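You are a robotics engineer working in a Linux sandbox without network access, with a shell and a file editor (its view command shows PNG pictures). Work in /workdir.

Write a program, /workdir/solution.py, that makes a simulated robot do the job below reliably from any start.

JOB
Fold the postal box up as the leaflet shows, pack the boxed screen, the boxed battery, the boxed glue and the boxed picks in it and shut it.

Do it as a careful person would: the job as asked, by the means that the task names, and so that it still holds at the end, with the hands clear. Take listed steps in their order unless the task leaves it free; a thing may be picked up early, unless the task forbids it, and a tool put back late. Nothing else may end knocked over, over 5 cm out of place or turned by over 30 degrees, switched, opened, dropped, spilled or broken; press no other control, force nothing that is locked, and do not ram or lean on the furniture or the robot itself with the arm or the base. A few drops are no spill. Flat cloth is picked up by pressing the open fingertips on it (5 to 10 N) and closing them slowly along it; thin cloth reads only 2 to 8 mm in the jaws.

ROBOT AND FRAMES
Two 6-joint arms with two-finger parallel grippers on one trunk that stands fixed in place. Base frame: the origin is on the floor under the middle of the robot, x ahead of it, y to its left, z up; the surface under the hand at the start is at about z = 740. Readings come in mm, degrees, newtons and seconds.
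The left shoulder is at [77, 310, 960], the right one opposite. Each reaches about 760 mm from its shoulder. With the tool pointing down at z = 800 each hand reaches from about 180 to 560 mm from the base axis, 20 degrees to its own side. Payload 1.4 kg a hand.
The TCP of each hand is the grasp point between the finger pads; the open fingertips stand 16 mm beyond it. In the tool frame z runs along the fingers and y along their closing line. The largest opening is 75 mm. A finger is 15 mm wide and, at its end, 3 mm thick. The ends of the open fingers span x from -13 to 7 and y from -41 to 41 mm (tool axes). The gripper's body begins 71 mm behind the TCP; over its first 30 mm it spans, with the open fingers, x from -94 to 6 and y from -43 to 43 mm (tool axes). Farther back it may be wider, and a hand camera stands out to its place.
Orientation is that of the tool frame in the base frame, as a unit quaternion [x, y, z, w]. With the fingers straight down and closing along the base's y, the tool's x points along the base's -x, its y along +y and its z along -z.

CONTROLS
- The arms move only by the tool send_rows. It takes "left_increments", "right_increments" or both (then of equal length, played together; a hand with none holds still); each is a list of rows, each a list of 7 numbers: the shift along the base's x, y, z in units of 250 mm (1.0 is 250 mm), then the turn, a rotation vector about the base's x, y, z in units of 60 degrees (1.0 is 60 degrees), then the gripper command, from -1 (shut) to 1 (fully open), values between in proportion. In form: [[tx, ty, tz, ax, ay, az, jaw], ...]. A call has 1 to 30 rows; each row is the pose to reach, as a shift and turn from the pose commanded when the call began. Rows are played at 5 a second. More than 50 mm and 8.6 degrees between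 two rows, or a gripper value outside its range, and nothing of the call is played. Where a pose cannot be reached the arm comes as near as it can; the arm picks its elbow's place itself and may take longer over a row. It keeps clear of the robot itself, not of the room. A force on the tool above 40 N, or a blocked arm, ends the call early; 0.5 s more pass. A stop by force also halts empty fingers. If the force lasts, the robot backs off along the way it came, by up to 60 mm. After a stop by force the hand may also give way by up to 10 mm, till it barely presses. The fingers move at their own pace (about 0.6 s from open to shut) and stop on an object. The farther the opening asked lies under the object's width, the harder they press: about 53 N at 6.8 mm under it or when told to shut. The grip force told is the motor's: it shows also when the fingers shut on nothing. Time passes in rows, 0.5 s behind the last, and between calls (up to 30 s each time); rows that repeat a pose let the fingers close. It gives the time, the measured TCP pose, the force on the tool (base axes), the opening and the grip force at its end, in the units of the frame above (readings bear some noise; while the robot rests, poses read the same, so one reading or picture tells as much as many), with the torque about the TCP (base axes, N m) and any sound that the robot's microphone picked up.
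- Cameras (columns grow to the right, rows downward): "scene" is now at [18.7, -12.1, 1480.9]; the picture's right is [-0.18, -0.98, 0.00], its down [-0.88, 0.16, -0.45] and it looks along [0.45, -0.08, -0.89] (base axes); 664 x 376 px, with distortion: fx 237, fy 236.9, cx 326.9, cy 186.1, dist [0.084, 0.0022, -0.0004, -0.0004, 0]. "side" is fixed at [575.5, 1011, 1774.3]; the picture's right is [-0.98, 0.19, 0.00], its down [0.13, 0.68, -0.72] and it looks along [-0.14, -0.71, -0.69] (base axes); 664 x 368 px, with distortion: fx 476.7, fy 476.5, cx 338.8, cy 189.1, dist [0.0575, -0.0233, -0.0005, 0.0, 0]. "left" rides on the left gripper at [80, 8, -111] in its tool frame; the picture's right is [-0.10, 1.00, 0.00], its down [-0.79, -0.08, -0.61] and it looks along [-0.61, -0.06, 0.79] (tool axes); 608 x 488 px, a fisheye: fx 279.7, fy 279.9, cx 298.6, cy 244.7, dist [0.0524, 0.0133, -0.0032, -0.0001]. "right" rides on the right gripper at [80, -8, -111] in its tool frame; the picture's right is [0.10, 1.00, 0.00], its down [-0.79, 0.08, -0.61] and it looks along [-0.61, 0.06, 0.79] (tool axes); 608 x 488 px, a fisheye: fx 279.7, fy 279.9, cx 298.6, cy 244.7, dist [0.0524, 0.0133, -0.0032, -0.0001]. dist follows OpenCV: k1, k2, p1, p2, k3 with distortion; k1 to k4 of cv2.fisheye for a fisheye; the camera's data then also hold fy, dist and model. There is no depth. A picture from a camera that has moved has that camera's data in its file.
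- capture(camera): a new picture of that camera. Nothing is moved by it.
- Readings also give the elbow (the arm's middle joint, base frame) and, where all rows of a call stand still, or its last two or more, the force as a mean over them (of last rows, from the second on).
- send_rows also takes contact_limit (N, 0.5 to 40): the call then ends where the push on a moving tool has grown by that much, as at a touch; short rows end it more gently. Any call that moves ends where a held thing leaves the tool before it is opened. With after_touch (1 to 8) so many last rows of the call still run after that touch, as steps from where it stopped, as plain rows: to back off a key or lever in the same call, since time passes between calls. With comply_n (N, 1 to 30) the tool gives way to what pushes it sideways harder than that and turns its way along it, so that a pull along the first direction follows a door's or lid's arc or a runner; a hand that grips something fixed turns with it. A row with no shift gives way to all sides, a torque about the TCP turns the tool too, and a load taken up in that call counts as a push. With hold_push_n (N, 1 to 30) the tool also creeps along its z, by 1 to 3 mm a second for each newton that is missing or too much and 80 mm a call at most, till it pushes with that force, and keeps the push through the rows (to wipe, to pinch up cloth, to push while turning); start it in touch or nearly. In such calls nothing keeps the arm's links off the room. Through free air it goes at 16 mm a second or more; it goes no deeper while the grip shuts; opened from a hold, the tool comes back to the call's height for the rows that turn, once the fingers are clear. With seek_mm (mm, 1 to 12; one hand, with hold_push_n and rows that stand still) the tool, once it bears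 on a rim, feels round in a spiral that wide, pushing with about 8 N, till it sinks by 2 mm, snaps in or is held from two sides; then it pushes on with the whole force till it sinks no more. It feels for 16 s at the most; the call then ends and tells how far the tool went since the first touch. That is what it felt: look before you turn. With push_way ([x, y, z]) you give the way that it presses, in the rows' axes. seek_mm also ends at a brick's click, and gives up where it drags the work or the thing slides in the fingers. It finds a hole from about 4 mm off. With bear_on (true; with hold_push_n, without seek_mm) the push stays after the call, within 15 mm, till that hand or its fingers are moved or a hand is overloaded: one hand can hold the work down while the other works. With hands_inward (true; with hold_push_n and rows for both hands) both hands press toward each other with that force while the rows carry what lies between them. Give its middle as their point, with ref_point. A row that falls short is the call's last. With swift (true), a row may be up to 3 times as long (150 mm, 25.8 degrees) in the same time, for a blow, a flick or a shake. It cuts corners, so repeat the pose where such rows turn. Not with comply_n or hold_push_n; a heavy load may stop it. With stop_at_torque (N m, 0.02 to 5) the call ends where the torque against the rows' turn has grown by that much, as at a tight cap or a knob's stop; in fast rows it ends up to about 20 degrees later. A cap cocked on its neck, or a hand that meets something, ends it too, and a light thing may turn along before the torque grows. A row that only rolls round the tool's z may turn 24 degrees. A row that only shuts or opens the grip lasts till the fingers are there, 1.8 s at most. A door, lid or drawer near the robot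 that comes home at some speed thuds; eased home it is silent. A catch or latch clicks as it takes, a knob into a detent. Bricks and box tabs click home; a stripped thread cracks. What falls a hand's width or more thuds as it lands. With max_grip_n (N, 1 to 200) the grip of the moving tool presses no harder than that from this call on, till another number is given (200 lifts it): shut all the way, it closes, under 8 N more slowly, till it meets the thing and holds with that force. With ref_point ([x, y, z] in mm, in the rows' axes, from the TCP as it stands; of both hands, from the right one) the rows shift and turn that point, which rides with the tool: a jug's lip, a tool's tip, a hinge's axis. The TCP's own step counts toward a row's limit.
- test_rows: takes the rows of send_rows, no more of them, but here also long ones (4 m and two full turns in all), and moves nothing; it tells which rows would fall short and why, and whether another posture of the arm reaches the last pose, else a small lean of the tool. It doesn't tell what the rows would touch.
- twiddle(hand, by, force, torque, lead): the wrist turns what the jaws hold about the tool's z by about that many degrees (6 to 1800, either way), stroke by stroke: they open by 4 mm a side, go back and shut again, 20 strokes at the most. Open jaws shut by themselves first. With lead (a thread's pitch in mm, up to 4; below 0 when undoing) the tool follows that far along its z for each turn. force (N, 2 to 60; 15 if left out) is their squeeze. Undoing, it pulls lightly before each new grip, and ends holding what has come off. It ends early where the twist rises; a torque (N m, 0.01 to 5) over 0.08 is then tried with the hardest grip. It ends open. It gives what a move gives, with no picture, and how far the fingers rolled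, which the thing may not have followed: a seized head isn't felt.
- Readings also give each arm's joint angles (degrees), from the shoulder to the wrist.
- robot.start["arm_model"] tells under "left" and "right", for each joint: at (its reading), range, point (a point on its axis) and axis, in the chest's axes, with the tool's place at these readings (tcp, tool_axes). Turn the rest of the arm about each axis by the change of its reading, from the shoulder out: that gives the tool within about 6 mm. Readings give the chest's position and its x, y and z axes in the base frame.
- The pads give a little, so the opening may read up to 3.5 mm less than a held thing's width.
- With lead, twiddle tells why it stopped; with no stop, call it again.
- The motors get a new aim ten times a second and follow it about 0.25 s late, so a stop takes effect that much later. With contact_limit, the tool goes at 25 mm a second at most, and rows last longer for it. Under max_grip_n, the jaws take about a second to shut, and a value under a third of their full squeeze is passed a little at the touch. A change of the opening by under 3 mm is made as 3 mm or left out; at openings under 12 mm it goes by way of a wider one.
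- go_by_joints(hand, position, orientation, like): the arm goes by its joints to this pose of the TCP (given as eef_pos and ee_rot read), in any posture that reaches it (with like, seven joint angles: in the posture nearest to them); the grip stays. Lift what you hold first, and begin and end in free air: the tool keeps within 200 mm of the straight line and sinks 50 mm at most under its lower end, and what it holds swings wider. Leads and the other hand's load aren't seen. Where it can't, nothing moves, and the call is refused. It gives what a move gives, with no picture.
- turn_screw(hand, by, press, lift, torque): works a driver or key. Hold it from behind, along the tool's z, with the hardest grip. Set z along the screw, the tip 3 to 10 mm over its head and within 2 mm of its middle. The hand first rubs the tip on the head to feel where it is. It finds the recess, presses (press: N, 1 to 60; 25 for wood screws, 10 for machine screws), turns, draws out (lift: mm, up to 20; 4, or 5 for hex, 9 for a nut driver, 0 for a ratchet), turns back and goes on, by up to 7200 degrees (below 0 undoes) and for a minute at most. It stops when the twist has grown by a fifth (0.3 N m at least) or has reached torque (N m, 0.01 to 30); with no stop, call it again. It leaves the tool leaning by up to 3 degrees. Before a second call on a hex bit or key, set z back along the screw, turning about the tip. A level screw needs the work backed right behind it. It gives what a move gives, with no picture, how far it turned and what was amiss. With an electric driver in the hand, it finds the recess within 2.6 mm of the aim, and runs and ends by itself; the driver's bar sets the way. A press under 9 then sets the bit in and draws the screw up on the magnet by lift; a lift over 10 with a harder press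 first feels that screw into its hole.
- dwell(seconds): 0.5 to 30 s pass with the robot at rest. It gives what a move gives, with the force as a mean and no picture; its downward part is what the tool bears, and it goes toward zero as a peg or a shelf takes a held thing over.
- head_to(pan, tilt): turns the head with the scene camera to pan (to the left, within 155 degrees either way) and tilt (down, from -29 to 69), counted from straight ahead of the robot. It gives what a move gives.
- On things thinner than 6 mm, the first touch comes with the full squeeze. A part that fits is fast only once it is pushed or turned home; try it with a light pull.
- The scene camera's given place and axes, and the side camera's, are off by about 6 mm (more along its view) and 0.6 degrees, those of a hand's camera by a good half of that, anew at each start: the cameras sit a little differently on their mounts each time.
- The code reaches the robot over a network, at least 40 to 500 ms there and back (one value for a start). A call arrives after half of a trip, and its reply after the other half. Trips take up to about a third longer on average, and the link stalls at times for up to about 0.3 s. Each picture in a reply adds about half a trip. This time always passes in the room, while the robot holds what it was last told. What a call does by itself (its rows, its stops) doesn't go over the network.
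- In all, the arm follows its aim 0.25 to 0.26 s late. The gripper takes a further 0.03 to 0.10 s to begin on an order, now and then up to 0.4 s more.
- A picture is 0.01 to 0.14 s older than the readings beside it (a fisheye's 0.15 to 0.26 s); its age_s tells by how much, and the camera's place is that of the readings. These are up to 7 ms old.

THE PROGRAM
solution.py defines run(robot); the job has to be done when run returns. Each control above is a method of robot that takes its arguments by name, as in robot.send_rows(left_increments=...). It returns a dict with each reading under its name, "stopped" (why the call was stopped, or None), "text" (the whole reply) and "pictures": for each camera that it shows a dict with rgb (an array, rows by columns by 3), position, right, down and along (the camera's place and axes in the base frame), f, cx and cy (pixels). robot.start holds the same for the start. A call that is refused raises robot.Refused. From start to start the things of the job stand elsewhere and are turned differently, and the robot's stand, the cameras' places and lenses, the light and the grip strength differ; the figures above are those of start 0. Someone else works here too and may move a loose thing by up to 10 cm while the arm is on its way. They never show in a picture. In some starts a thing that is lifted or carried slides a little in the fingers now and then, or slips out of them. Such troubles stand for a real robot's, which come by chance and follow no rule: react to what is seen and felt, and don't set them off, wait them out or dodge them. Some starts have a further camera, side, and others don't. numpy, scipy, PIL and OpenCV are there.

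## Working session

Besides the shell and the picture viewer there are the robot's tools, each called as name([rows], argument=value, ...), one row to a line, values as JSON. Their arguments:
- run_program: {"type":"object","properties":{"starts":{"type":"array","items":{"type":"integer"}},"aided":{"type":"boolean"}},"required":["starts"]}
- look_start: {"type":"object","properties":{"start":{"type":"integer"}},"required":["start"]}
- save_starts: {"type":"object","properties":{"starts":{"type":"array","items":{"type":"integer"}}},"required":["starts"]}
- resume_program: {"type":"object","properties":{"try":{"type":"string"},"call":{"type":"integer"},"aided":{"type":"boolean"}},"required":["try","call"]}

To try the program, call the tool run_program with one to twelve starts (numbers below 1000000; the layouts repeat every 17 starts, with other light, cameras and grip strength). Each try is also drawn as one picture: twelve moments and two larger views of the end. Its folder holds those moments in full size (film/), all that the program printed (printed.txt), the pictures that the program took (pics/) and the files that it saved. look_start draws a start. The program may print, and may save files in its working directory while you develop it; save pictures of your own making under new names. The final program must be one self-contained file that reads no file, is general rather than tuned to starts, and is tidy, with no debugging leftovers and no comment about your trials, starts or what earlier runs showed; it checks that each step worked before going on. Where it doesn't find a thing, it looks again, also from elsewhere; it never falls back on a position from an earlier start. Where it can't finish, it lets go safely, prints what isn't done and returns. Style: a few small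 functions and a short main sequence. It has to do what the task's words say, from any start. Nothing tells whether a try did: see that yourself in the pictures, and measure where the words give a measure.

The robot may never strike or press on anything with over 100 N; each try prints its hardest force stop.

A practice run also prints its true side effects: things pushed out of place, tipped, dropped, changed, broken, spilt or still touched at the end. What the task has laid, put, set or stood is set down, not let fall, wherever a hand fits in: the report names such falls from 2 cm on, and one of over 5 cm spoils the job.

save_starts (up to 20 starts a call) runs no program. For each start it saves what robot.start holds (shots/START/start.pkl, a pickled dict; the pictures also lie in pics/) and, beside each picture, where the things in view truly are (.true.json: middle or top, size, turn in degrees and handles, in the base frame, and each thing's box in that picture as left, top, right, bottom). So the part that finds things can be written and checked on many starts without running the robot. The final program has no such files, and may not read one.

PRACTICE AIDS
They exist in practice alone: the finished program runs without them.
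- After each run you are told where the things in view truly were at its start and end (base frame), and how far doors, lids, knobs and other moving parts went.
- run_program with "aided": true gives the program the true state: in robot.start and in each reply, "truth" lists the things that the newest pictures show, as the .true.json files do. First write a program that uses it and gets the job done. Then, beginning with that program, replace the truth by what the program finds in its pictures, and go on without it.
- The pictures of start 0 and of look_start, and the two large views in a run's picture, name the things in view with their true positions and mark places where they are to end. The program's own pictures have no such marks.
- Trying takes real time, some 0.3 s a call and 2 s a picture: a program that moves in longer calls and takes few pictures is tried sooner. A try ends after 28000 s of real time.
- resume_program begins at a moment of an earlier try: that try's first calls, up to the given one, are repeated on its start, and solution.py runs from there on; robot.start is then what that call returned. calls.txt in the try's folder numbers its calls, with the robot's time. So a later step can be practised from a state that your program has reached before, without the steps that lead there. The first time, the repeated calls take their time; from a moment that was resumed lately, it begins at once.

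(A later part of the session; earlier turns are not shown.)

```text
truly, at the start (base frame, mm): postal box middle [397.0, -106.0, 741.0], turned 23.0 degrees; boxed screen middle [341.0, 384.0, 749.0], turned -171.0 degrees; postal box inside top [396.0, -105.0, 743.0], turned 23.0 degrees; boxed battery middle [573.0, 420.0, 749.0], turned 26.0 degrees; boxed glue middle [325.0, -366.0, 750.0], turned 112.0 degrees; boxed picks middle [583.0, -312.0, 748.0], turned -54.0 degrees; postal box left side middle [281.0, -156.0, 741.0], turned to 0.0 degrees (shut 90.0, open 0.0); postal box left back ear middle [240.0, -60.0, 741.0], turned to 0.0 degrees (shut 90.0, open 0.0); postal box left front ear middle [324.0, -255.0, 741.0], turned to -0.0 degrees (shut 90.0, open 0.0); postal box back wall middle [355.0, -9.0, 741.0], turned to -0.0 degrees (shut 90.0, open 0.0); postal box front wall middle [439.0, -203.0, 741.0], turned to -0.0 degrees (shut 90.0, open 0.0); postal box wall top middle [450.0, -228.0, 741.0], turned to -0.0 degrees (shut 90.0, open 0.0); postal box inner wall middle [460.0, -253.0, 741.0], turned to -0.0 degrees (shut 90.0, open 0.0); postal box left lid wing middle [207.0, 40.0, 741.0], turned to 0.0 degrees (shut 90.0, open 0.0); postal box lid middle [314.0, 83.0, 741.0], turned to -0.0 degrees (shut 90.0, open 0.0); postal box right side middle [512.0, -56.0, 741.0], turned to 0.0 degrees (shut 90.0, open 0.0)
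truly, at the end (base frame, mm): postal box middle [408.0, -32.0, 741.0], turned -1.0 degrees; boxed screen middle [427.0, 8.0, 752.0], turned -90.0 degrees; postal box inside top [408.0, -30.0, 743.0], turned -1.0 degrees; boxed battery middle [449.0, -55.0, 752.0], turned 90.0 degrees; boxed glue middle [340.0, -25.0, 753.0], turned 179.0 degrees; boxed picks middle [382.0, -56.0, 751.0], turned -2.0 degrees; postal box left front ear middle [335.0, -109.0, 766.0], turned to 89.6 degrees (shut 90.0, open 0.0); postal box wall top middle [408.0, -110.0, 789.0], turned to 94.0 degrees (shut 90.0, open 0.0)
truly, parts that move: postal box left side turns from 90 (shut) to 0 (open) degrees: 0 at the start, 0 to 161.4 on the way, 89.8 at the end; postal box left back ear turns from 90 (shut) to 0 (open) degrees: 0 at the start, -78.7 to 162.3 on the way, 89.4 at the end; postal box left front ear turns from 90 (shut) to 0 (open) degrees: -0 at the start, -78.8 to 162.5 on the way, 89.6 at the end; postal box back wall turns from 90 (shut) to 0 (open) degrees: -0 at the start, -0.8 to 90.5 on the way, 87.5 at the end; postal box front wall turns from 90 (shut) to 0 (open) degrees: -0 at the start, -0.1 to 90.8 on the way, 89.4 at the end; postal box wall top turns from 90 (shut) to 0 (open) degrees: -0 at the start, -0 to 98.5 on the way, 94 at the end; postal box inner wall turns from 90 (shut) to 0 (open) degrees: -0 at the start, -0.1 to 108.6 on the way, 85.2 at the end; postal box left lid wing turns from 90 (shut) to 0 (open) degrees: 0 at the start, 0 to 162 on the way, 87.8 at the end

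start 25: the program ran to its end; ended at 1334 s after 491 calls; force stops 2, the hardest at 40 N; side effects: none; picture: runs/069_start25/film.png
truly, at the start (base frame, mm): postal box middle [386.0, 2.0, 741.0], turned -158.0 degrees; boxed screen middle [303.0, 285.0, 749.0], turned 141.0 degrees; postal box inside top [387.0, 1.0, 743.0], turned -158.0 degrees; boxed battery middle [633.0, 222.0, 749.0], turned 81.0 degrees; boxed glue middle [445.0, -384.0, 750.0], turned 85.0 degrees; boxed picks middle [565.0, -393.0, 748.0], turned -169.0 degrees; postal box front wall middle [346.0, 100.0, 741.0], turned to -0.0 degrees (shut 90.0, open 0.0); postal box wall top middle [336.0, 126.0, 741.0], turned to -0.0 degrees (shut 90.0, open 0.0); postal box right back ear middle [309.0, -142.0, 741.0], turned to 0.0 degrees (shut 90.0, open 0.0); postal box inner wall middle [326.0, 150.0, 741.0], turned to 0.0 degrees (shut 90.0, open 0.0); postal box right lid wing middle [358.0, -235.0, 741.0], turned to 0.0 degrees (shut 90.0, open 0.0); postal box right front ear middle [229.0, 55.0, 741.0], turned to -0.0 degrees (shut 90.0, open 0.0); postal box back wall middle [426.0, -96.0, 741.0], turned to -0.0 degrees (shut 90.0, open 0.0); postal box lid middle [464.0, -189.0, 741.0], turned to 0.0 degrees (shut 90.0, open 0.0); postal box right side middle [270.0, -45.0, 741.0], turned to 0.0 degrees (shut 90.0, open 0.0); postal box left front ear middle [462.0, 149.0, 741.0], turned to -0.0 degrees (shut 90.0, open 0.0)
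truly, at the end (base frame, mm): postal box middle [398.0, 32.0, 741.0], turned 180.0 degrees; boxed screen middle [419.0, -7.0, 752.0], turned 90.0 degrees; postal box inside top [398.0, 31.0, 743.0], turned 180.0 degrees; boxed battery middle [446.0, 58.0, 752.0], turned 89.0 degrees; boxed glue middle [330.0, 27.0, 753.0], turned -180.0 degrees; boxed picks middle [373.0, 61.0, 751.0], turned 179.0 degrees; postal box right front ear middle [326.0, 111.0, 766.0], turned to 89.6 degrees (shut 90.0, open 0.0); postal box wall top middle [398.0, 111.0, 789.0], turned to 94.0 degrees (shut 90.0, open 0.0); postal box front wall middle [398.0, 114.0, 766.0], turned to 89.4 degrees (shut 90.0, open 0.0)
truly, parts that move: postal box front wall turns from 90 (shut) to 0 (open) degrees: -0 at the start, -0.1 to 90.6 on the way, 89.4 at the end; postal box wall top turns from 90 (shut) to 0 (open) degrees: -0 at the start, -0 to 98 on the way, 94 at the end; postal box right back ear turns from 90 (shut) to 0 (open) degrees: 0 at the start, -76.1 to 161.9 on the way, 89.4 at the end; postal box inner wall turns from 90 (shut) to 0 (open) degrees: 0 at the start, -0.1 to 110.2 on the way, 85.2 at the end; postal box right lid wing turns from 90 (shut) to 0 (open) degrees: 0 at the start, 0 to 164.4 on the way, 87.8 at the end; postal box right front ear turns from 90 (shut) to 0 (open) degrees: -0 at the start, -76.2 to 161.8 on the way, 89.6 at the end; postal box back wall turns from 90 (shut) to 0 (open) degrees: -0 at the start, -0.9 to 90.5 on the way, 87.5 at the end; postal box lid turns from 90 (shut) to 0 (open) degrees: 0 at the start, 0 to 95 on the way, 94.9 at the end

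start 26: the program ran to its end; ended at 1309 s after 463 calls; force stops 0; side effects: none; picture: runs/069_start26/film.png
truly, at the start (base frame, mm): postal box middle [461.0, 23.0, 741.0], turned -1.0 degrees; boxed screen middle [655.0, 452.0, 749.0], turned -89.0 degrees; postal box inside top [461.0, 24.0, 743.0], turned -1.0 degrees; boxed battery middle [692.0, 341.0, 749.0], turned 148.0 degrees; boxed glue middle [408.0, -342.0, 750.0], turned -176.0 degrees; boxed picks middle [537.0, -264.0, 748.0], turned 23.0 degrees; postal box left front ear middle [335.0, -84.0, 741.0], turned to -0.0 degrees (shut 90.0, open 0.0); postal box inner wall middle [460.0, -137.0, 741.0], turned to -0.0 degrees (shut 90.0, open 0.0); postal box wall top middle [460.0, -111.0, 741.0], turned to -0.0 degrees (shut 90.0, open 0.0); postal box left lid wing middle [348.0, 233.0, 741.0], turned to 0.0 degrees (shut 90.0, open 0.0); postal box front wall middle [460.0, -83.0, 741.0], turned to -0.0 degrees (shut 90.0, open 0.0); postal box left back ear middle [337.0, 129.0, 741.0], turned to 0.0 degrees (shut 90.0, open 0.0); postal box lid middle [463.0, 229.0, 741.0], turned to 0.0 degrees (shut 90.0, open 0.0); postal box left side middle [335.0, 24.0, 741.0], turned to 0.0 degrees (shut 90.0, open 0.0); postal box back wall middle [462.0, 128.0, 741.0], turned to -0.0 degrees (shut 90.0, open 0.0); postal box lid flap middle [464.0, 325.0, 741.0], turned to 0.0 degrees (shut 90.0, open 0.0)
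truly, at the end (base frame, mm): postal box middle [394.0, -28.0, 741.0], turned 0.0 degrees; boxed screen middle [416.0, 11.0, 752.0], turned -90.0 degrees; postal box inside top [394.0, -26.0, 743.0], turned 0.0 degrees; boxed battery middle [449.0, -54.0, 752.0], turned 90.0 degrees; boxed glue middle [327.0, -20.0, 753.0], turned 0.0 degrees; boxed picks middle [370.0, -57.0, 751.0], turned -1.0 degrees; postal box left front ear middle [321.0, -107.0, 766.0], turned to 89.6 degrees (shut 90.0, open 0.0); postal box wall top middle [394.0, -107.0, 789.0], turned to 94.1 degrees (shut 90.0, open 0.0)
truly, parts that move: postal box left front ear turns from 90 (shut) to 0 (open) degrees: -0 at the start, -42.6 to 161.4 on the way, 89.6 at the end; postal box inner wall turns from 90 (shut) to 0 (open) degrees: -0 at the start, -0.1 to 108.7 on the way, 85 at the end; postal box wall top turns from 90 (shut) to 0 (open) degrees: -0 at the start, -0 to 97.6 on the way, 94.1 at the end; postal box left lid wing turns from 90 (shut) to 0 (open) degrees: 0 at the start, 0 to 162.1 on the way, 87.8 at the end; postal box front wall turns from 90 (shut) to 0 (open) degrees: -0 at the start, -1 to 90.8 on the way, 89.4 at the end; postal box left back ear turns from 90 (shut) to 0 (open) degrees: 0 at the start, -42.6 to 162.2 on the way, 89.4 at the end; postal box lid turns from 90 (shut) to 0 (open) degrees: 0 at the start, -0.9 to 95 on the way, 95 at the end; postal box left side turns from 90 (shut) to 0 (open) degrees: 0 at the start, -0.1 to 151.1 on the way, 89.8 at the end

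start 27: the program ran to its end; ended at 1331 s after 501 calls; force stops 0; side effects: none; picture: runs/069_start27/film.png
truly, at the start (base frame, mm): postal box middle [482.0, 70.0, 741.0], turned 164.0 degrees; boxed screen middle [529.0, 331.0, 749.0], turned 86.0 degrees; postal box inside top [481.0, 69.0, 743.0], turned 164.0 degrees; boxed battery middle [707.0, 414.0, 749.0], turned 81.0 degrees; boxed glue middle [364.0, -331.0, 750.0], turned -26.0 degrees; boxed picks middle [590.0, -307.0, 748.0], turned -106.0 degrees; postal box right lid wing middle [314.0, -100.0, 741.0], turned to 0.0 degrees (shut 90.0, open 0.0); postal box right back ear middle [333.0, 3.0, 741.0], turned to 0.0 degrees (shut 90.0, open 0.0); postal box lid middle [426.0, -128.0, 741.0], turned to 0.0 degrees (shut 90.0, open 0.0); postal box right side middle [361.0, 104.0, 741.0], turned to 0.0 degrees (shut 90.0, open 0.0); postal box back wall middle [453.0, -32.0, 741.0], turned to -0.0 degrees (shut 90.0, open 0.0); postal box lid flap middle [401.0, -221.0, 741.0], turned to 0.0 degrees (shut 90.0, open 0.0); postal box right front ear middle [390.0, 208.0, 741.0], turned to -0.0 degrees (shut 90.0, open 0.0); postal box left lid wing middle [537.0, -162.0, 741.0], turned to 0.0 degrees (shut 90.0, open 0.0); postal box front wall middle [510.0, 172.0, 741.0], turned to -0.0 degrees (shut 90.0, open 0.0); postal box wall top middle [517.0, 199.0, 741.0], turned to -0.0 degrees (shut 90.0, open 0.0)
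truly, at the end (base frame, mm): postal box middle [396.0, 11.0, 741.0], turned 179.0 degrees; boxed screen middle [417.0, -29.0, 752.0], turned 90.0 degrees; postal box inside top [396.0, 9.0, 743.0], turned 179.0 degrees; boxed battery middle [446.0, 36.0, 752.0], turned 91.0 degrees; boxed glue middle [327.0, 8.0, 753.0], turned 1.0 degrees; boxed picks middle [371.0, 43.0, 751.0], turned 0.0 degrees; postal box lid flap middle [396.0, 59.0, 891.0], turned to 18.0 degrees (shut 90.0, open 0.0)
truly, parts that move: postal box right lid wing turns from 90 (shut) to 0 (open) degrees: 0 at the start, 0 to 162.9 on the way, 87.5 at the end; postal box right back ear turns from 90 (shut) to 0 (open) degrees: 0 at the start, -78.6 to 162.1 on the way, 89 at the end; postal box lid turns from 90 (shut) to 0 (open) degrees: 0 at the start, 0 to 88.6 on the way, 60.7 at the end; postal box right side turns from 90 (shut) to 0 (open) degrees: 0 at the start, 0 to 161.3 on the way, 89.7 at the end; postal box back wall turns from 90 (shut) to 0 (open) degrees: -0 at the start, -0.8 to 90.5 on the way, 80.6 at the end; postal box lid flap turns from 90 (shut) to 0 (open) degrees: 0 at the start, -1.7 to 96.3 on the way, 18 at the end; postal box right front ear turns from 90 (shut) to 0 (open) degrees: -0 at the start, -78.6 to 161.7 on the way, 89.6 at the end; postal box left lid wing turns from 90 (shut) to 0 (open) degrees: 0 at the start, 0 to 161.7 on the way, 87.6 at the end

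start 28: the program ran to its end; ended at 1466 s after 561 calls; force stops 1, the hardest at 40 N; side effects: none; picture: runs/069_start28/film.png
truly, at the start (base frame, mm): postal box middle [404.0, -71.0, 741.0], turned -24.0 degrees; boxed screen middle [380.0, 339.0, 749.0], turned -115.0 degrees; postal box inside top [404.0, -69.0, 743.0], turned -24.0 degrees; boxed battery middle [609.0, 298.0, 749.0], turned -52.0 degrees; boxed glue middle [354.0, -412.0, 750.0], turned 57.0 degrees; boxed picks middle [437.0, -308.0, 748.0], turned -134.0 degrees; postal box left front ear middle [245.0, -118.0, 741.0], turned to -0.0 degrees (shut 90.0, open 0.0); postal box front wall middle [361.0, -168.0, 741.0], turned to -0.0 degrees (shut 90.0, open 0.0); postal box wall top middle [349.0, -193.0, 741.0], turned to -0.0 degrees (shut 90.0, open 0.0); postal box inner wall middle [338.0, -217.0, 741.0], turned to -0.0 degrees (shut 90.0, open 0.0); postal box left back ear middle [332.0, 76.0, 741.0], turned to 0.0 degrees (shut 90.0, open 0.0); postal box left side middle [289.0, -20.0, 741.0], turned to 0.0 degrees (shut 90.0, open 0.0); postal box left lid wing middle [384.0, 167.0, 741.0], turned to 0.0 degrees (shut 90.0, open 0.0); postal box right front ear middle [475.0, -220.0, 741.0], turned to -0.0 degrees (shut 90.0, open 0.0); postal box back wall middle [447.0, 26.0, 741.0], turned to -0.0 degrees (shut 90.0, open 0.0); postal box right side middle [519.0, -122.0, 741.0], turned to 0.0 degrees (shut 90.0, open 0.0)
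truly, at the end (base frame, mm): postal box middle [389.0, -43.0, 741.0], turned -1.0 degrees; boxed screen middle [409.0, -6.0, 752.0], turned -91.0 degrees; postal box inside top [389.0, -41.0, 743.0], turned -1.0 degrees; boxed battery middle [440.0, -70.0, 752.0], turned -92.0 degrees; boxed glue middle [321.0, -35.0, 753.0], turned 178.0 degrees; boxed picks middle [363.0, -74.0, 751.0], turned -2.0 degrees; postal box lid flap middle [390.0, 17.0, 943.0], turned to 19.0 degrees (shut 90.0, open 0.0); postal box lid middle [391.0, 48.0, 853.0], turned to 53.7 degrees (shut 90.0, open 0.0); postal box left lid wing middle [293.0, 32.0, 851.0], turned to 86.7 degrees (shut 90.0, open 0.0); postal box right lid wing middle [488.0, 27.0, 851.0], turned to 87.8 degrees (shut 90.0, open 0.0); postal box wall top middle [387.0, -122.0, 789.0], turned to 93.8 degrees (shut 90.0, open 0.0); postal box inner wall middle [387.0, -118.0, 765.0], turned to 85.3 degrees (shut 90.0, open 0.0); postal box front wall middle [387.0, -125.0, 766.0], turned to 89.4 degrees (shut 90.0, open 0.0); postal box left side middle [287.0, -41.0, 766.0], turned to 89.8 degrees (shut 90.0, open 0.0); postal box left back ear middle [316.0, 38.0, 766.0], turned to 86.9 degrees (shut 90.0, open 0.0); postal box back wall middle [391.0, 54.0, 760.0], turned to 51.5 degrees (shut 90.0, open 0.0)
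truly, parts that move: postal box left front ear turns from 90 (shut) to 0 (open) degrees: -0 at the start, -77.2 to 161.8 on the way, 89.6 at the end; postal box front wall turns from 90 (shut) to 0 (open) degrees: -0 at the start, -0.1 to 90.7 on the way, 89.4 at the end; postal box wall top turns from 90 (shut) to 0 (open) degrees: -0 at the start, -0 to 98.6 on the way, 93.8 at the end; postal box inner wall turns from 90 (shut) to 0 (open) degrees: -0 at the start, -1.4 to 110.3 on the way, 85.3 at the end; postal box left back ear turns from 90 (shut) to 0 (open) degrees: 0 at the start, -77.2 to 161.8 on the way, 86.9 at the end; postal box left side turns from 90 (shut) to 0 (open) degrees: 0 at the start, 0 to 161 on the way, 89.8 at the end; postal box left lid wing turns from 90 (shut) to 0 (open) degrees: 0 at the start, 0 to 163.8 on the way, 86.7 at the end; postal box right front ear turns from 90 (shut) to 0 (open) degrees: -0 at the start, -69.5 to 155.4 on the way, 89.6 at the end

start 29: the program ran to its end; ended at 1324 s after 507 calls; force stops 0; side effects: none; picture: runs/069_start29/film.png
truly, at the start (base frame, mm): postal box middle [336.0, -44.0, 741.0], turned 9.0 degrees; boxed screen middle [345.0, 428.0, 749.0], turned -141.0 degrees; postal box inside top [335.0, -42.0, 743.0], turned 9.0 degrees; boxed battery middle [476.0, 326.0, 749.0], turned -171.0 degrees; boxed glue middle [322.0, -499.0, 750.0], turned -29.0 degrees; boxed picks middle [293.0, -303.0, 748.0], turned -59.0 degrees; postal box wall top middle [357.0, -175.0, 741.0], turned to -0.0 degrees (shut 90.0, open 0.0); postal box front wall middle [353.0, -148.0, 741.0], turned to -0.0 degrees (shut 90.0, open 0.0); postal box back wall middle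 [319.0, 61.0, 741.0], turned to -0.0 degrees (shut 90.0, open 0.0); postal box inner wall middle [361.0, -202.0, 741.0], turned to -0.0 degrees (shut 90.0, open 0.0); postal box lid middle [302.0, 160.0, 741.0], turned to 0.0 degrees (shut 90.0, open 0.0); postal box left front ear middle [229.0, -170.0, 741.0], turned to -0.0 degrees (shut 90.0, open 0.0); postal box right back ear middle [442.0, 80.0, 741.0], turned to 0.0 degrees (shut 90.0, open 0.0); postal box right front ear middle [477.0, -130.0, 741.0], turned to -0.0 degrees (shut 90.0, open 0.0); postal box left back ear middle [195.0, 40.0, 741.0], turned to 0.0 degrees (shut 90.0, open 0.0); postal box right lid wing middle [416.0, 181.0, 741.0], turned to 0.0 degrees (shut 90.0, open 0.0)
truly, at the end (base frame, mm): postal box middle [385.0, -32.0, 741.0], turned 0.0 degrees; boxed screen middle [405.0, 6.0, 752.0], turned -90.0 degrees; postal box inside top [385.0, -31.0, 743.0], turned 0.0 degrees; boxed battery middle [441.0, -58.0, 752.0], turned 90.0 degrees; boxed glue middle [316.0, -26.0, 753.0], turned 180.0 degrees; boxed picks middle [362.0, -62.0, 751.0], turned 1.0 degrees; postal box left front ear middle [313.0, -111.0, 766.0], turned to 89.6 degrees (shut 90.0, open 0.0); postal box wall top middle [385.0, -111.0, 789.0], turned to 94.1 degrees (shut 90.0, open 0.0); postal box front wall middle [385.0, -114.0, 766.0], turned to 89.4 degrees (shut 90.0, open 0.0)
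truly, parts that move: postal box wall top turns from 90 (shut) to 0 (open) degrees: -0 at the start, -0 to 98.5 on the way, 94.1 at the end; postal box front wall turns from 90 (shut) to 0 (open) degrees: -0 at the start, -0.9 to 90.7 on the way, 89.4 at the end; postal box back wall turns from 90 (shut) to 0 (open) degrees: -0 at the start, -0.7 to 90.5 on the way, 87.5 at the end; postal box inner wall turns from 90 (shut) to 0 (open) degrees: -0 at the start, -1.3 to 107 on the way, 85 at the end; postal box lid turns from 90 (shut) to 0 (open) degrees: 0 at the start, -2.3 to 95 on the way, 95 at the end; postal box left front ear turns from 90 (shut) to 0 (open) degrees: -0 at the start, -77.2 to 161.9 on the way, 89.6 at the end; postal box right back ear turns from 90 (shut) to 0 (open) degrees: 0 at the start, -44.8 to 154.4 on the way, 90 at the end; postal box right front ear turns from 90 (shut) to 0 (open) degrees: -0 at the start, -44.8 to 158.4 on the way, 89.6 at the end

start 32: the program ran to its end; ended at 1177 s after 415 calls; force stops 1, the hardest at 44 N; side effects: none; picture: runs/069_start32/film.png
truly, at the start (base frame, mm): postal box middle [455.0, -5.0, 741.0], turned 16.0 degrees; boxed screen middle [448.0, 527.0, 749.0], turned 141.0 degrees; postal box inside top [454.0, -4.0, 743.0], turned 16.0 degrees; boxed battery middle [600.0, 364.0, 749.0], turned 153.0 degrees; boxed glue middle [408.0, -443.0, 750.0], turned 59.0 degrees; boxed picks middle [564.0, -243.0, 748.0], turned 77.0 degrees; postal box left side middle [334.0, -39.0, 741.0], turned to 0.0 degrees (shut 90.0, open 0.0); postal box left front ear middle [363.0, -143.0, 741.0], turned to -0.0 degrees (shut 90.0, open 0.0); postal box left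 back ear middle [306.0, 62.0, 741.0], turned to 0.0 degrees (shut 90.0, open 0.0); postal box left lid wing middle [287.0, 165.0, 741.0], turned to 0.0 degrees (shut 90.0, open 0.0); postal box front wall middle [483.0, -107.0, 741.0], turned to -0.0 degrees (shut 90.0, open 0.0); postal box wall top middle [491.0, -133.0, 741.0], turned to -0.0 degrees (shut 90.0, open 0.0); postal box inner wall middle [498.0, -159.0, 741.0], turned to -0.0 degrees (shut 90.0, open 0.0); postal box lid middle [399.0, 193.0, 741.0], turned to -0.0 degrees (shut 90.0, open 0.0); postal box back wall middle [426.0, 97.0, 741.0], turned to -0.0 degrees (shut 90.0, open 0.0); postal box lid flap middle [373.0, 286.0, 741.0], turned to 0.0 degrees (shut 90.0, open 0.0)
truly, at the end (base frame, mm): postal box middle [393.0, -29.0, 741.0], turned 1.0 degrees; boxed screen middle [448.0, 527.0, 749.0], turned 141.0 degrees; postal box inside top [393.0, -27.0, 743.0], turned 1.0 degrees; boxed battery middle [600.0, 364.0, 749.0], turned 153.0 degrees; boxed glue middle [408.0, -443.0, 750.0], turned 59.0 degrees; boxed picks middle [332.0, -495.0, 748.0], turned 90.0 degrees; postal box wall top middle [394.0, -108.0, 789.0], turned to 93.9 degrees (shut 90.0, open 0.0); postal box lid flap middle [387.0, 265.0, 792.0], turned to 21.7 degrees (shut 90.0, open 0.0); postal box inner wall middle [394.0, -104.0, 765.0], turned to 85.2 degrees (shut 90.0, open 0.0); postal box front wall middle [394.0, -111.0, 766.0], turned to 89.4 degrees (shut 90.0, open 0.0); postal box left side middle [291.0, -31.0, 766.0], turned to 89.7 degrees (shut 90.0, open 0.0); postal box left front ear middle [322.0, -109.0, 766.0], turned to 89.6 degrees (shut 90.0, open 0.0); postal box left back ear middle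 [317.0, 50.0, 766.0], turned to 85.9 degrees (shut 90.0, open 0.0); postal box right front ear middle [466.0, -106.0, 766.0], turned to 89.6 degrees (shut 90.0, open 0.0); postal box right side middle [494.0, -27.0, 766.0], turned to 89.6 degrees (shut 90.0, open 0.0); postal box right back ear middle [466.0, 54.0, 766.0], turned to 81.6 degrees (shut 90.0, open 0.0)
truly, parts that move: postal box left side turns from 90 (shut) to 0 (open) degrees: 0 at the start, 0 to 160.8 on the way, 89.7 at the end; postal box left front ear turns from 90 (shut) to 0 (open) degrees: -0 at the start, -77 to 161.8 on the way, 89.6 at the end; postal box left back ear turns from 90 (shut) to 0 (open) degrees: 0 at the start, -76.9 to 163 on the way, 85.9 at the end; postal box left lid wing turns from 90 (shut) to 0 (open) degrees: 0 at the start, 0 to 0 on the way, 0 at the end; postal box front wall turns from 90 (shut) to 0 (open) degrees: -0 at the start, -1.1 to 90.5 on the way, 89.4 at the end; postal box wall top turns from 90 (shut) to 0 (open) degrees: -0 at the start, -0 to 97.5 on the way, 93.9 at the end; postal box inner wall turns from 90 (shut) to 0 (open) degrees: -0 at the start, -0.2 to 110.2 on the way, 85.2 at the end; postal box lid turns from 90 (shut) to 0 (open) degrees: -0 at the start, -0.1 to 18 on the way, 4.4 at the end

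start 33: the program ran to its end; ended at 1468 s after 515 calls; force stops 0; side effects: none; picture: runs/069_start33/film.png
truly, at the start (base frame, mm): postal box middle [445.0, -3.0, 741.0], turned -20.0 degrees; boxed screen middle [515.0, 375.0, 749.0], turned 102.0 degrees; postal box inside top [446.0, -2.0, 743.0], turned -20.0 degrees; boxed battery middle [722.0, 469.0, 749.0], turned -60.0 degrees; boxed glue middle [470.0, -289.0, 750.0], turned 41.0 degrees; boxed picks middle [595.0, -281.0, 748.0], turned 111.0 degrees; postal box left front ear middle [291.0, -62.0, 741.0], turned to -0.0 degrees (shut 90.0, open 0.0); postal box left side middle [327.0, 39.0, 741.0], turned to 0.0 degrees (shut 90.0, open 0.0); postal box wall top middle [400.0, -129.0, 741.0], turned to -0.0 degrees (shut 90.0, open 0.0); postal box front wall middle [410.0, -103.0, 741.0], turned to -0.0 degrees (shut 90.0, open 0.0); postal box inner wall middle [391.0, -154.0, 741.0], turned to -0.0 degrees (shut 90.0, open 0.0); postal box left back ear middle [363.0, 138.0, 741.0], turned to 0.0 degrees (shut 90.0, open 0.0); postal box right front ear middle [527.0, -147.0, 741.0], turned to -0.0 degrees (shut 90.0, open 0.0); postal box back wall middle [481.0, 96.0, 741.0], turned to -0.0 degrees (shut 90.0, open 0.0); postal box right side middle [564.0, -46.0, 741.0], turned to 0.0 degrees (shut 90.0, open 0.0); postal box left lid wing middle [408.0, 233.0, 741.0], turned to 0.0 degrees (shut 90.0, open 0.0)
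truly, at the end (base frame, mm): postal box middle [392.0, -29.0, 741.0], turned 1.0 degrees; boxed screen middle [412.0, 11.0, 752.0], turned 91.0 degrees; postal box inside top [392.0, -27.0, 743.0], turned 1.0 degrees; boxed battery middle [443.0, -52.0, 752.0], turned -88.0 degrees; boxed glue middle [322.0, -22.0, 753.0], turned 178.0 degrees; boxed picks middle [368.0, -55.0, 751.0], turned -178.0 degrees; postal box left front ear middle [321.0, -108.0, 766.0], turned to 89.6 degrees (shut 90.0, open 0.0); postal box wall top middle [393.0, -107.0, 789.0], turned to 93.9 degrees (shut 90.0, open 0.0)
truly, parts that move: postal box left front ear turns from 90 (shut) to 0 (open) degrees: -0 at the start, -77.9 to 162.6 on the way, 89.6 at the end; postal box left side turns from 90 (shut) to 0 (open) degrees: 0 at the start, 0 to 161.1 on the way, 89.8 at the end; postal box wall top turns from 90 (shut) to 0 (open) degrees: -0 at the start, -0 to 98.5 on the way, 93.9 at the end; postal box front wall turns from 90 (shut) to 0 (open) degrees: -0 at the start, -0.1 to 90.7 on the way, 89.4 at the end; postal box inner wall turns from 90 (shut) to 0 (open) degrees: -0 at the start, -0.2 to 109.8 on the way, 85.2 at the end; postal box left back ear turns from 90 (shut) to 0 (open) degrees: 0 at the start, -77.8 to 162.6 on the way, 89.4 at the end; postal box right front ear turns from 90 (shut) to 0 (open) degrees: -0 at the start, -65.8 to 156.3 on the way, 89.6 at the end; postal box back wall turns from 90 (shut) to 0 (open) degrees: -0 at the start, -0.1 to 90.5 on the way, 87.5 at the end

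start 24: the program ran to its end; ended at 1339 s after 502 calls; force stops 0; side effects: none; picture: runs/069_start24/film.png
truly, at the start (base frame, mm): postal box middle [439.0, 46.0, 741.0], turned -12.0 degrees; boxed screen middle [311.0, 444.0, 749.0], turned 41.0 degrees; postal box inside top [440.0, 48.0, 743.0], turned -12.0 degrees; boxed battery middle [504.0, 445.0, 749.0], turned 22.0 degrees; boxed glue middle [333.0, -360.0, 750.0], turned -1.0 degrees; boxed picks middle [406.0, -428.0, 748.0], turned -60.0 degrees; postal box left front ear middle [294.0, -34.0, 741.0], turned to -0.0 degrees (shut 90.0, open 0.0); postal box inner wall middle [407.0, -111.0, 741.0], turned to 0.0 degrees (shut 90.0, open 0.0); postal box wall top middle [412.0, -84.0, 741.0], turned to -0.0 degrees (shut 90.0, open 0.0); postal box left back ear middle [338.0, 175.0, 741.0], turned to 0.0 degrees (shut 90.0, open 0.0); postal box front wall middle [418.0, -58.0, 741.0], turned to -0.0 degrees (shut 90.0, open 0.0); postal box left lid wing middle [369.0, 274.0, 741.0], turned to 0.0 degrees (shut 90.0, open 0.0); postal box back wall middle [461.0, 149.0, 741.0], turned to -0.0 degrees (shut 90.0, open 0.0); postal box left side middle [316.0, 72.0, 741.0], turned to 0.0 degrees (shut 90.0, open 0.0); postal box lid middle [481.0, 248.0, 741.0], turned to 0.0 degrees (shut 90.0, open 0.0); postal box right front ear middle [540.0, -85.0, 741.0], turned to -0.0 degrees (shut 90.0, open 0.0)
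truly, at the end (base frame, mm): postal box middle [392.0, -46.0, 741.0], turned 0.0 degrees; boxed screen middle [412.0, -8.0, 752.0], turned 90.0 degrees; postal box inside top [392.0, -44.0, 743.0], turned 0.0 degrees; boxed battery middle [444.0, -74.0, 752.0], turned 88.0 degrees; boxed glue middle [321.0, -36.0, 753.0], turned -180.0 degrees; boxed picks middle [366.0, -74.0, 751.0], turned 0.0 degrees; postal box left front ear middle [320.0, -125.0, 766.0], turned to 89.6 degrees (shut 90.0, open 0.0); postal box wall top middle [393.0, -125.0, 789.0], turned to 91.3 degrees (shut 90.0, open 0.0); postal box front wall middle [393.0, -128.0, 766.0], turned to 89.4 degrees (shut 90.0, open 0.0); postal box inner wall middle [393.0, -121.0, 766.0], turned to 87.9 degrees (shut 90.0, open 0.0); postal box lid flap middle [393.0, -116.0, 763.0], turned to 84.7 degrees (shut 90.0, open 0.0)
truly, parts that move: postal box left front ear turns from 90 (shut) to 0 (open) degrees: -0 at the start, -77.1 to 162.2 on the way, 89.6 at the end; postal box inner wall turns from 90 (shut) to 0 (open) degrees: 0 at the start, -0.5 to 109.1 on the way, 87.9 at the end; postal box wall top turns from 90 (shut) to 0 (open) degrees: -0 at the start, -0 to 98.7 on the way, 91.3 at the end; postal box left back ear turns from 90 (shut) to 0 (open) degrees: 0 at the start, -77.1 to 162.1 on the way, 89.4 at the end; postal box front wall turns from 90 (shut) to 0 (open) degrees: -0 at the start, -1.2 to 90.6 on the way, 89.4 at the end; postal box left lid wing turns from 90 (shut) to 0 (open) degrees: 0 at the start, 0 to 161.5 on the way, 87.8 at the end; postal box back wall turns from 90 (shut) to 0 (open) degrees: -0 at the start, -1.1 to 90.5 on the way, 87.5 at the end; postal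 box left side turns from 90 (shut) to 0 (open) degrees: 0 at the start, 0 to 161 on the way, 89.7 at the end
```

```bash
cd /workdir/dev && ./sm 069
```

```text
069_start17: 99:24 0:37 1:26 2:22 3:23 4:29 5:23 6: @222
      1 HALT stopped in row 13 (left hand): the force on the tool passed its limit at 40 N (the readings are from after the stop); the commanded pose is now the measured 
      1 HALT stopped in row 14 (left hand): the force on the tool passed its limit at 46 N (the readings are from after the stop); the commanded pose is now the measured 
      1 <run_path>.Halt: stopped in row 14 (left hand): the force on the tool passed its limit at 46 N (the readings are from after the stop); the commanded pose is now t
069_start20: 99:36 0:26 1:50 2:22 3:23 4:29 5:23 6:30 7:11 8:27 9:26 10:25 11: @366
      1 HALT stopped in row 14 (right hand): the force on the tool passed its limit at 42 N (the readings are from after the stop); the commanded pose is now the measured
      1 HALT stopped in row 12 (right hand): the force on the tool passed its limit at 42 N (the readings are from after the stop); the commanded pose is now the measured
      1 HALT stopped in row 13 (right hand): the force on the tool passed its limit at 43 N (the readings are from after the stop); the commanded pose is now the measured
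      1 HALT stopped in row 14 (right hand): the force on the tool passed its limit at 41 N (the readings are from after the stop); the commanded pose is now the measured
      1 HALT stopped in row 13 (right hand): the force on the tool passed its limit at 40 N (the readings are from after the stop); the commanded pose is now the measured
      1 <run_path>.Halt: stopped in row 13 (right hand): the force on the tool passed its limit at 40 N (the readings are from after the stop); the commanded pose is now 
069_start21: 99:35 0:26 1:37 2:22 3:23 4:29 5:23 6:30 7:11 8:27 9:26 10:25 11:19 12:15 13:13 14:13 15:12 16: @424
      1 HALT stopped in row 6 (left hand): the force on the tool passed its limit at 42 N (the readings are from after the stop); the commanded pose is now the measured o
      5 HALT the postal box cannot be made out ['is_shut:1499', 'lid_slope:1171', 'look:969']
      1 <run_path>.Halt: the postal box cannot be made out
069_start23: 99:28 0:26 1:26 2:22 3:23 4:29 5:29 6:30 7:11 8:27 9:26 10:39 11:19 12:14 13:13 14:13 15:12 16: @425
      1 DONE 1221.6
069_start24: 99:36 0:39 1:26 2:22 3:23 4:29 5:26 6:30 7:11 8:51 9:26 10:25 11:19 12:14 13:13 14:27 15:22 16: @477
      1 DONE 1338.8
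069_start25: 99:51 0:26 1:26 2:22 3:23 4:29 5:23 6:30 7:11 8:27 9:26 10:25 11:57 12:12 13:12 14:14 15:13 16: @465
      1 HALT stopped in row 15 (right hand): the force on the tool passed its limit at 40 N (the readings are from after the stop); the commanded pose is now the measured
      1 HALT stopped in row 14 (right hand): the force on the tool passed its limit at 40 N (the readings are from after the stop); the commanded pose is now the measured
      1 DONE 1333.5
069_start26: 99:37 0:26 1:37 2:22 3:23 4:29 5:23 6:30 7:11 8:27 9:26 10:25 11:19 12:20 13:20 14:13 15:12 16: @438
      1 DONE 1309.2
069_start27: 99:58 0:26 1:26 2:22 3:23 4:29 5:34 6:30 7:11 8:27 9:26 10:25 11:19 12:12 13:20 14:14 15:13 16: @453
      1 DONE 1331.2
069_start28: 99:58 0:26 1:26 2:22 3:23 4:29 5:23 6:30 7:11 8:27 9:40 10:25 11:38 12:14 13:13 14:13 15:12 16: @468
      1 HALT stopped in row 15 (left hand): the force on the tool passed its limit at 40 N (the readings are from after the stop); the commanded pose is now the measured 
      1 <run_path>.Halt: it does not come out right
069_start29: 99:50 0:49 1:26 2:22 3:37 4:29 5:26 6:30 7:11 8:27 9:26 10:39 11:19 12:14 13:13 14:14 15:12 16: @482
      1 DONE 1323.5
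069_start32: 99:36 0:74 1:37 2:22 3:23 4:29 5:26 6: @285
      1 HALT stopped in row 14 (right hand): the force on the tool passed its limit at 44 N (the readings are from after the stop); the commanded pose is now the measured
      1 <run_path>.Halt: stopped in row 14 (right hand): the force on the tool passed its limit at 44 N (the readings are from after the stop); the commanded pose is now 
069_start33: 99:49 0:26 1:39 2:22 3:23 4:29 5:26 6:30 7:11 8:51 9:26 10:25 11:19 12:32 13:19 14:13 15:12 16: @490
      1 slipped stopped in row 7 (left hand): the held thing left the tool; the commanded pose is now the measured one
      1 HALT the left hand cannot reach [373. 426. 998.] ['pack:1476', '__exit__:162', 'carrying:1416', 'let_go:1391']
      1 DONE 1468.0
```

```bash
cd /workdir/dev && echo 17; W=260 ./lg 069_start17 | sed -n '/== 6/,$p' | grep -v 'roll\|landed\|closed\|lifted' | head -40; echo 20;  W=260 ./lg 069_start20 | sed -n '/== 11/,$p' | grep -v 'roll\|landed\|closed\|lifted' | head -14; echo 32;  W=260 ./lg 069_start32 | sed -n '/== 6/,$p' | grep -v 'roll\|landed\|closed\|lifted' | head -40
```

```text
17
[222] == 6 raise the back wall
[224] look l [389.5  34.3] 0.2 q0.98 | 393,33,742 180 t0 | back 0 lid 0/-0
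[227] look r [389.4  36.3] -0.1 q0.90 | 393,33,742 180 t0 | flap 0/0
[239] look r [389.9  34. ] -0.0 q0.79 | 394,31,742 180 t0 | flap 13/13
  . [244] under: tip [-20.6 300.8  25.4] F [1.2 6.4 7.4] w 59.6
[252] look l [388.9  31.1] -0.0 q0.93 | 394,31,741 180 t0 | back 13 lid 0 flap 24/16
   [256] stopped: stopped in row 13 (left hand): the force on the tool passed its limit at 40 N (the readings are from after the stop); the commanded pose is now the measured one
   [256] stops so far 1, the hardest at 40 N
   [256] stopped in row 13 (left hand) the force on the tool passed its limit at 40 N (the readings are from after the stop); the commanded pose is now the measured one
HALT stopped in row 13 (left hand): the force on the tool passed its limit at 40 N (the readings are from after the stop); the commanded pose is now the measured one ['raise_back:1197', 'push_back_wall:1183', 'go:879', 'follow:274']
   [257] stops so far 1, the hardest at 40 N
   [258] stops so far 1, the hardest at 40 N
   [259] stops so far 1, the hardest at 40 N
   [260] stops so far 1, the hardest at 40 N
   [261] stops so far 1, the hardest at 40 N
   [262] stops so far 1, the hardest at 40 N
   [263] stops so far 1, the hardest at 40 N
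   [264] stops so far 1, the hardest at 40 N
[265] look S [388.6  69.6] 0.8 q0.79 | 392,67,741 -180 t0 | lid 0/16
   [266] stops so far 1, the hardest at 40 N
[267] look l [388.3  67.9] 0.5 q0.89 | 392,67,741 -180 t0 | back 16/5 lid 0
   [268] stops so far 1, the hardest at 40 N
centre from [388.3  67.9 180.5] off [  4.7 -39.9  -0.5] shifts [  5.1 -39.9   2.6 -40. ]
   [269] stops so far 1, the hardest at 40 N
   [270] stops so far 1, the hardest at 40 N
   [271] stops so far 1, the hardest at 40 N
   [272] stops so far 1, the hardest at 40 N
[272] slide left way [  6.  -46.5] lag [-1.5  3.4 -0.3] F [ 0.2  6.7 15.2] right way [  3.  -46.5] lag [-1.4  2.8  0.7] F [ 0.7  6.1 13.1]
   [273] stops so far 1, the hardest at 40 N
[273] slide left way [  6.  -46.5] lag [-1.5  3.1  0. ] F [ 0.7  6.3 15.9] right way [  3.  -46.5] lag [-1.3  2.7  0.9] F [-0.8  4.1 13.9]
   [274] stops so far 1, the hardest at 40 N
[274] slide left way [  6.  -46.5] lag [-1.4  3.   0.2] F [-0.5  6.2 16.4] right way [  3.  -46.5] lag [-1.   2.5  0.9] F [ 1.2  3.1 16.9]
   [275] stops so far 1, the hardest at 40 N
   [276] stops so far 1, the hardest at 40 N
   [277] stops so far 1, the hardest at 40 N
[278] look l [392.3  32.5] -0.1 q0.72 | 397,32,741 180 t0 | flap 30/21
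   [279] stops so far 1, the hardest at 40 N
[280] look l [393.  33.] 0.1 q0.97 | 397,32,741 180 t0 | back 4 lid 0/4
   [281] stops so far 1, the hardest at 40 N
   [282] stops so far 1, the hardest at 40 N
20
[366] == 11 lift the lid
[369] look l [394.2  26. ] 0.1 q0.92 | 400,21,741 179 t0 | back 0 lid 8/-0
[372] look r [394.8  27.3] 0.1 q0.84 | 400,21,741 179 t0 | lid 8/-0 flap 45/48
   [377] stopped: stopped in row 14 (right hand): the force on the tool passed its limit at 42 N (the readings are from after the stop); the commanded pose is now the measured one
   [377] stops so far 1, the hardest at 42 N
   [377] stopped in row 14 (right hand) the force on the tool passed its limit at 42 N (the readings are from after the stop); the commanded pose is now the measured one
HALT stopped in row 14 (right hand): the force on the tool passed its limit at 42 N (the readings are from after the stop); the commanded pose is now the measured one ['raise_back:1201', 'scoop:1139', 'go:879', 'follow:274']
   [378] stops so far 1, the hardest at 42 N
   [379] stops so far 1, the hardest at 42 N
   [380] stops so far 1, the hardest at 42 N
   [381] stops so far 1, the hardest at 42 N
   [382] stops so far 1, the hardest at 42 N
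   [383] stops so far 1, the hardest at 42 N
   [384] stops so far 1, the hardest at 42 N
32
[285] == 6 raise the back wall
[287] look r [392.7 -33.6] 0.9 q1.00 | 392,-31,742 2 t0 | back 0 lid 0/-0
[290] look l [393.2 -36.4] 1.1 q0.97 | 392,-31,742 2 t0 | flap 0/0
[302] look l [393.1 -33.7] 1.2 q0.96 | 392,-29,742 2 t0 | flap 4/0
  . [307] under: tip [-21.5 301.2  24.8] F [ 0.1 12.1  9.5] w 59.5
[315] look r [393.1 -31.2] 0.9 q0.82 | 392,-29,742 2 t0 | back 0/-0 lid 0
[318] look l [392.5 -34.1] 1.0 q0.97 | 392,-29,742 2 t0 | flap 2/-0
[330] look l [393.  -31.4] 1.0 q0.97 | 392,-26,742 2 t0 | flap 4/2
  . [335] under: tip [-21.2 300.9  25.1] F [ 1.2 10.8  9.8] w 60.2
[343] look r [392.5 -28.7] 1.0 q1.00 | 391,-26,742 2 t0 | back 0/-0 lid 0
[346] look l [392.7 -31.1] 1.0 q0.97 | 391,-26,742 2 t0 | flap 2/3
[358] look l [393.1 -28.2] 1.0 q0.96 | 392,-23,742 2 t0 | flap 18/20
  . [363] under: tip [-20.  301.1  25.5] F [1.4 4.8 5.4] w 59.9
[371] look r [392.2 -25. ] 1.0 q0.97 | 391,-23,741 2 t0 | back 13 lid 0
   [375] stopped: stopped in row 14 (right hand): the force on the tool passed its limit at 44 N (the readings are from after the stop); the commanded pose is now the measured one
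   [375] stops so far 1, the hardest at 44 N
   [375] stopped in row 14 (right hand) the force on the tool passed its limit at 44 N (the readings are from after the stop); the commanded pose is now the measured one
HALT stopped in row 14 (right hand): the force on the tool passed its limit at 44 N (the readings are from after the stop); the commanded pose is now the measured one ['raise_back:1197', 'push_back_wall:1183', 'go:879', 'follow:274']
   [376] stops so far 1, the hardest at 44 N
   [377] stops so far 1, the hardest at 44 N
   [378] stops so far 1, the hardest at 44 N
   [379] stops so far 1, the hardest at 44 N
   [380] stops so far 1, the hardest at 44 N
   [381] stops so far 1, the hardest at 44 N
   [382] stops so far 1, the hardest at 44 N
   [383] stops so far 1, the hardest at 44 N
[384] look S [387.8 -55.9] -0.6 q0.83 | 388,-52,741 1 t0 | lid 0/14
   [385] stops so far 1, the hardest at 44 N
[386] look r [388.3 -54. ] 0.4 q0.97 | 388,-52,741 1 t0 | back 7/6 lid 12
   [387] stops so far 1, the hardest at 44 N
centre from [388.3 -54.    0.4] off [ 4.7 26.  -0.4] shifts [ 4.4 26.   6.5 26. ]
   [388] stops so far 1, the hardest at 44 N
   [389] stops so far 1, the hardest at 44 N
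   [390] stops so far 1, the hardest at 44 N
   [391] stops so far 1, the hardest at 44 N
[391] slide right way [ 5.4 32.6] lag [-3.2 -5.6 -0.1] F [-0.7 -4.2  8.5] left way [ 8.  32.5] lag [-1.4 -0.3  1. ] F [-1.3 -4.7 11.5]
   [392] stops so far 1, the hardest at 44 N
[392] slide right way [ 5.4 32.6] lag [-2.9 -5.4  0.3] F [ 0.2 -3.7  9.9] left way [ 8.  32.5] lag [-1.3 -0.4  1. ] F [-1.6 -6.1 12.5]
   [393] stops so far 1, the hardest at 44 N
[393] slide right way [ 5.4 32.6] lag [-2.8 -4.9  0.3] F [ 1.1 -3.  10.3] left way [ 8.  32.5] lag [-1.2 -0.3  1. ] F [ 1.1 -5.9 15.8]
```

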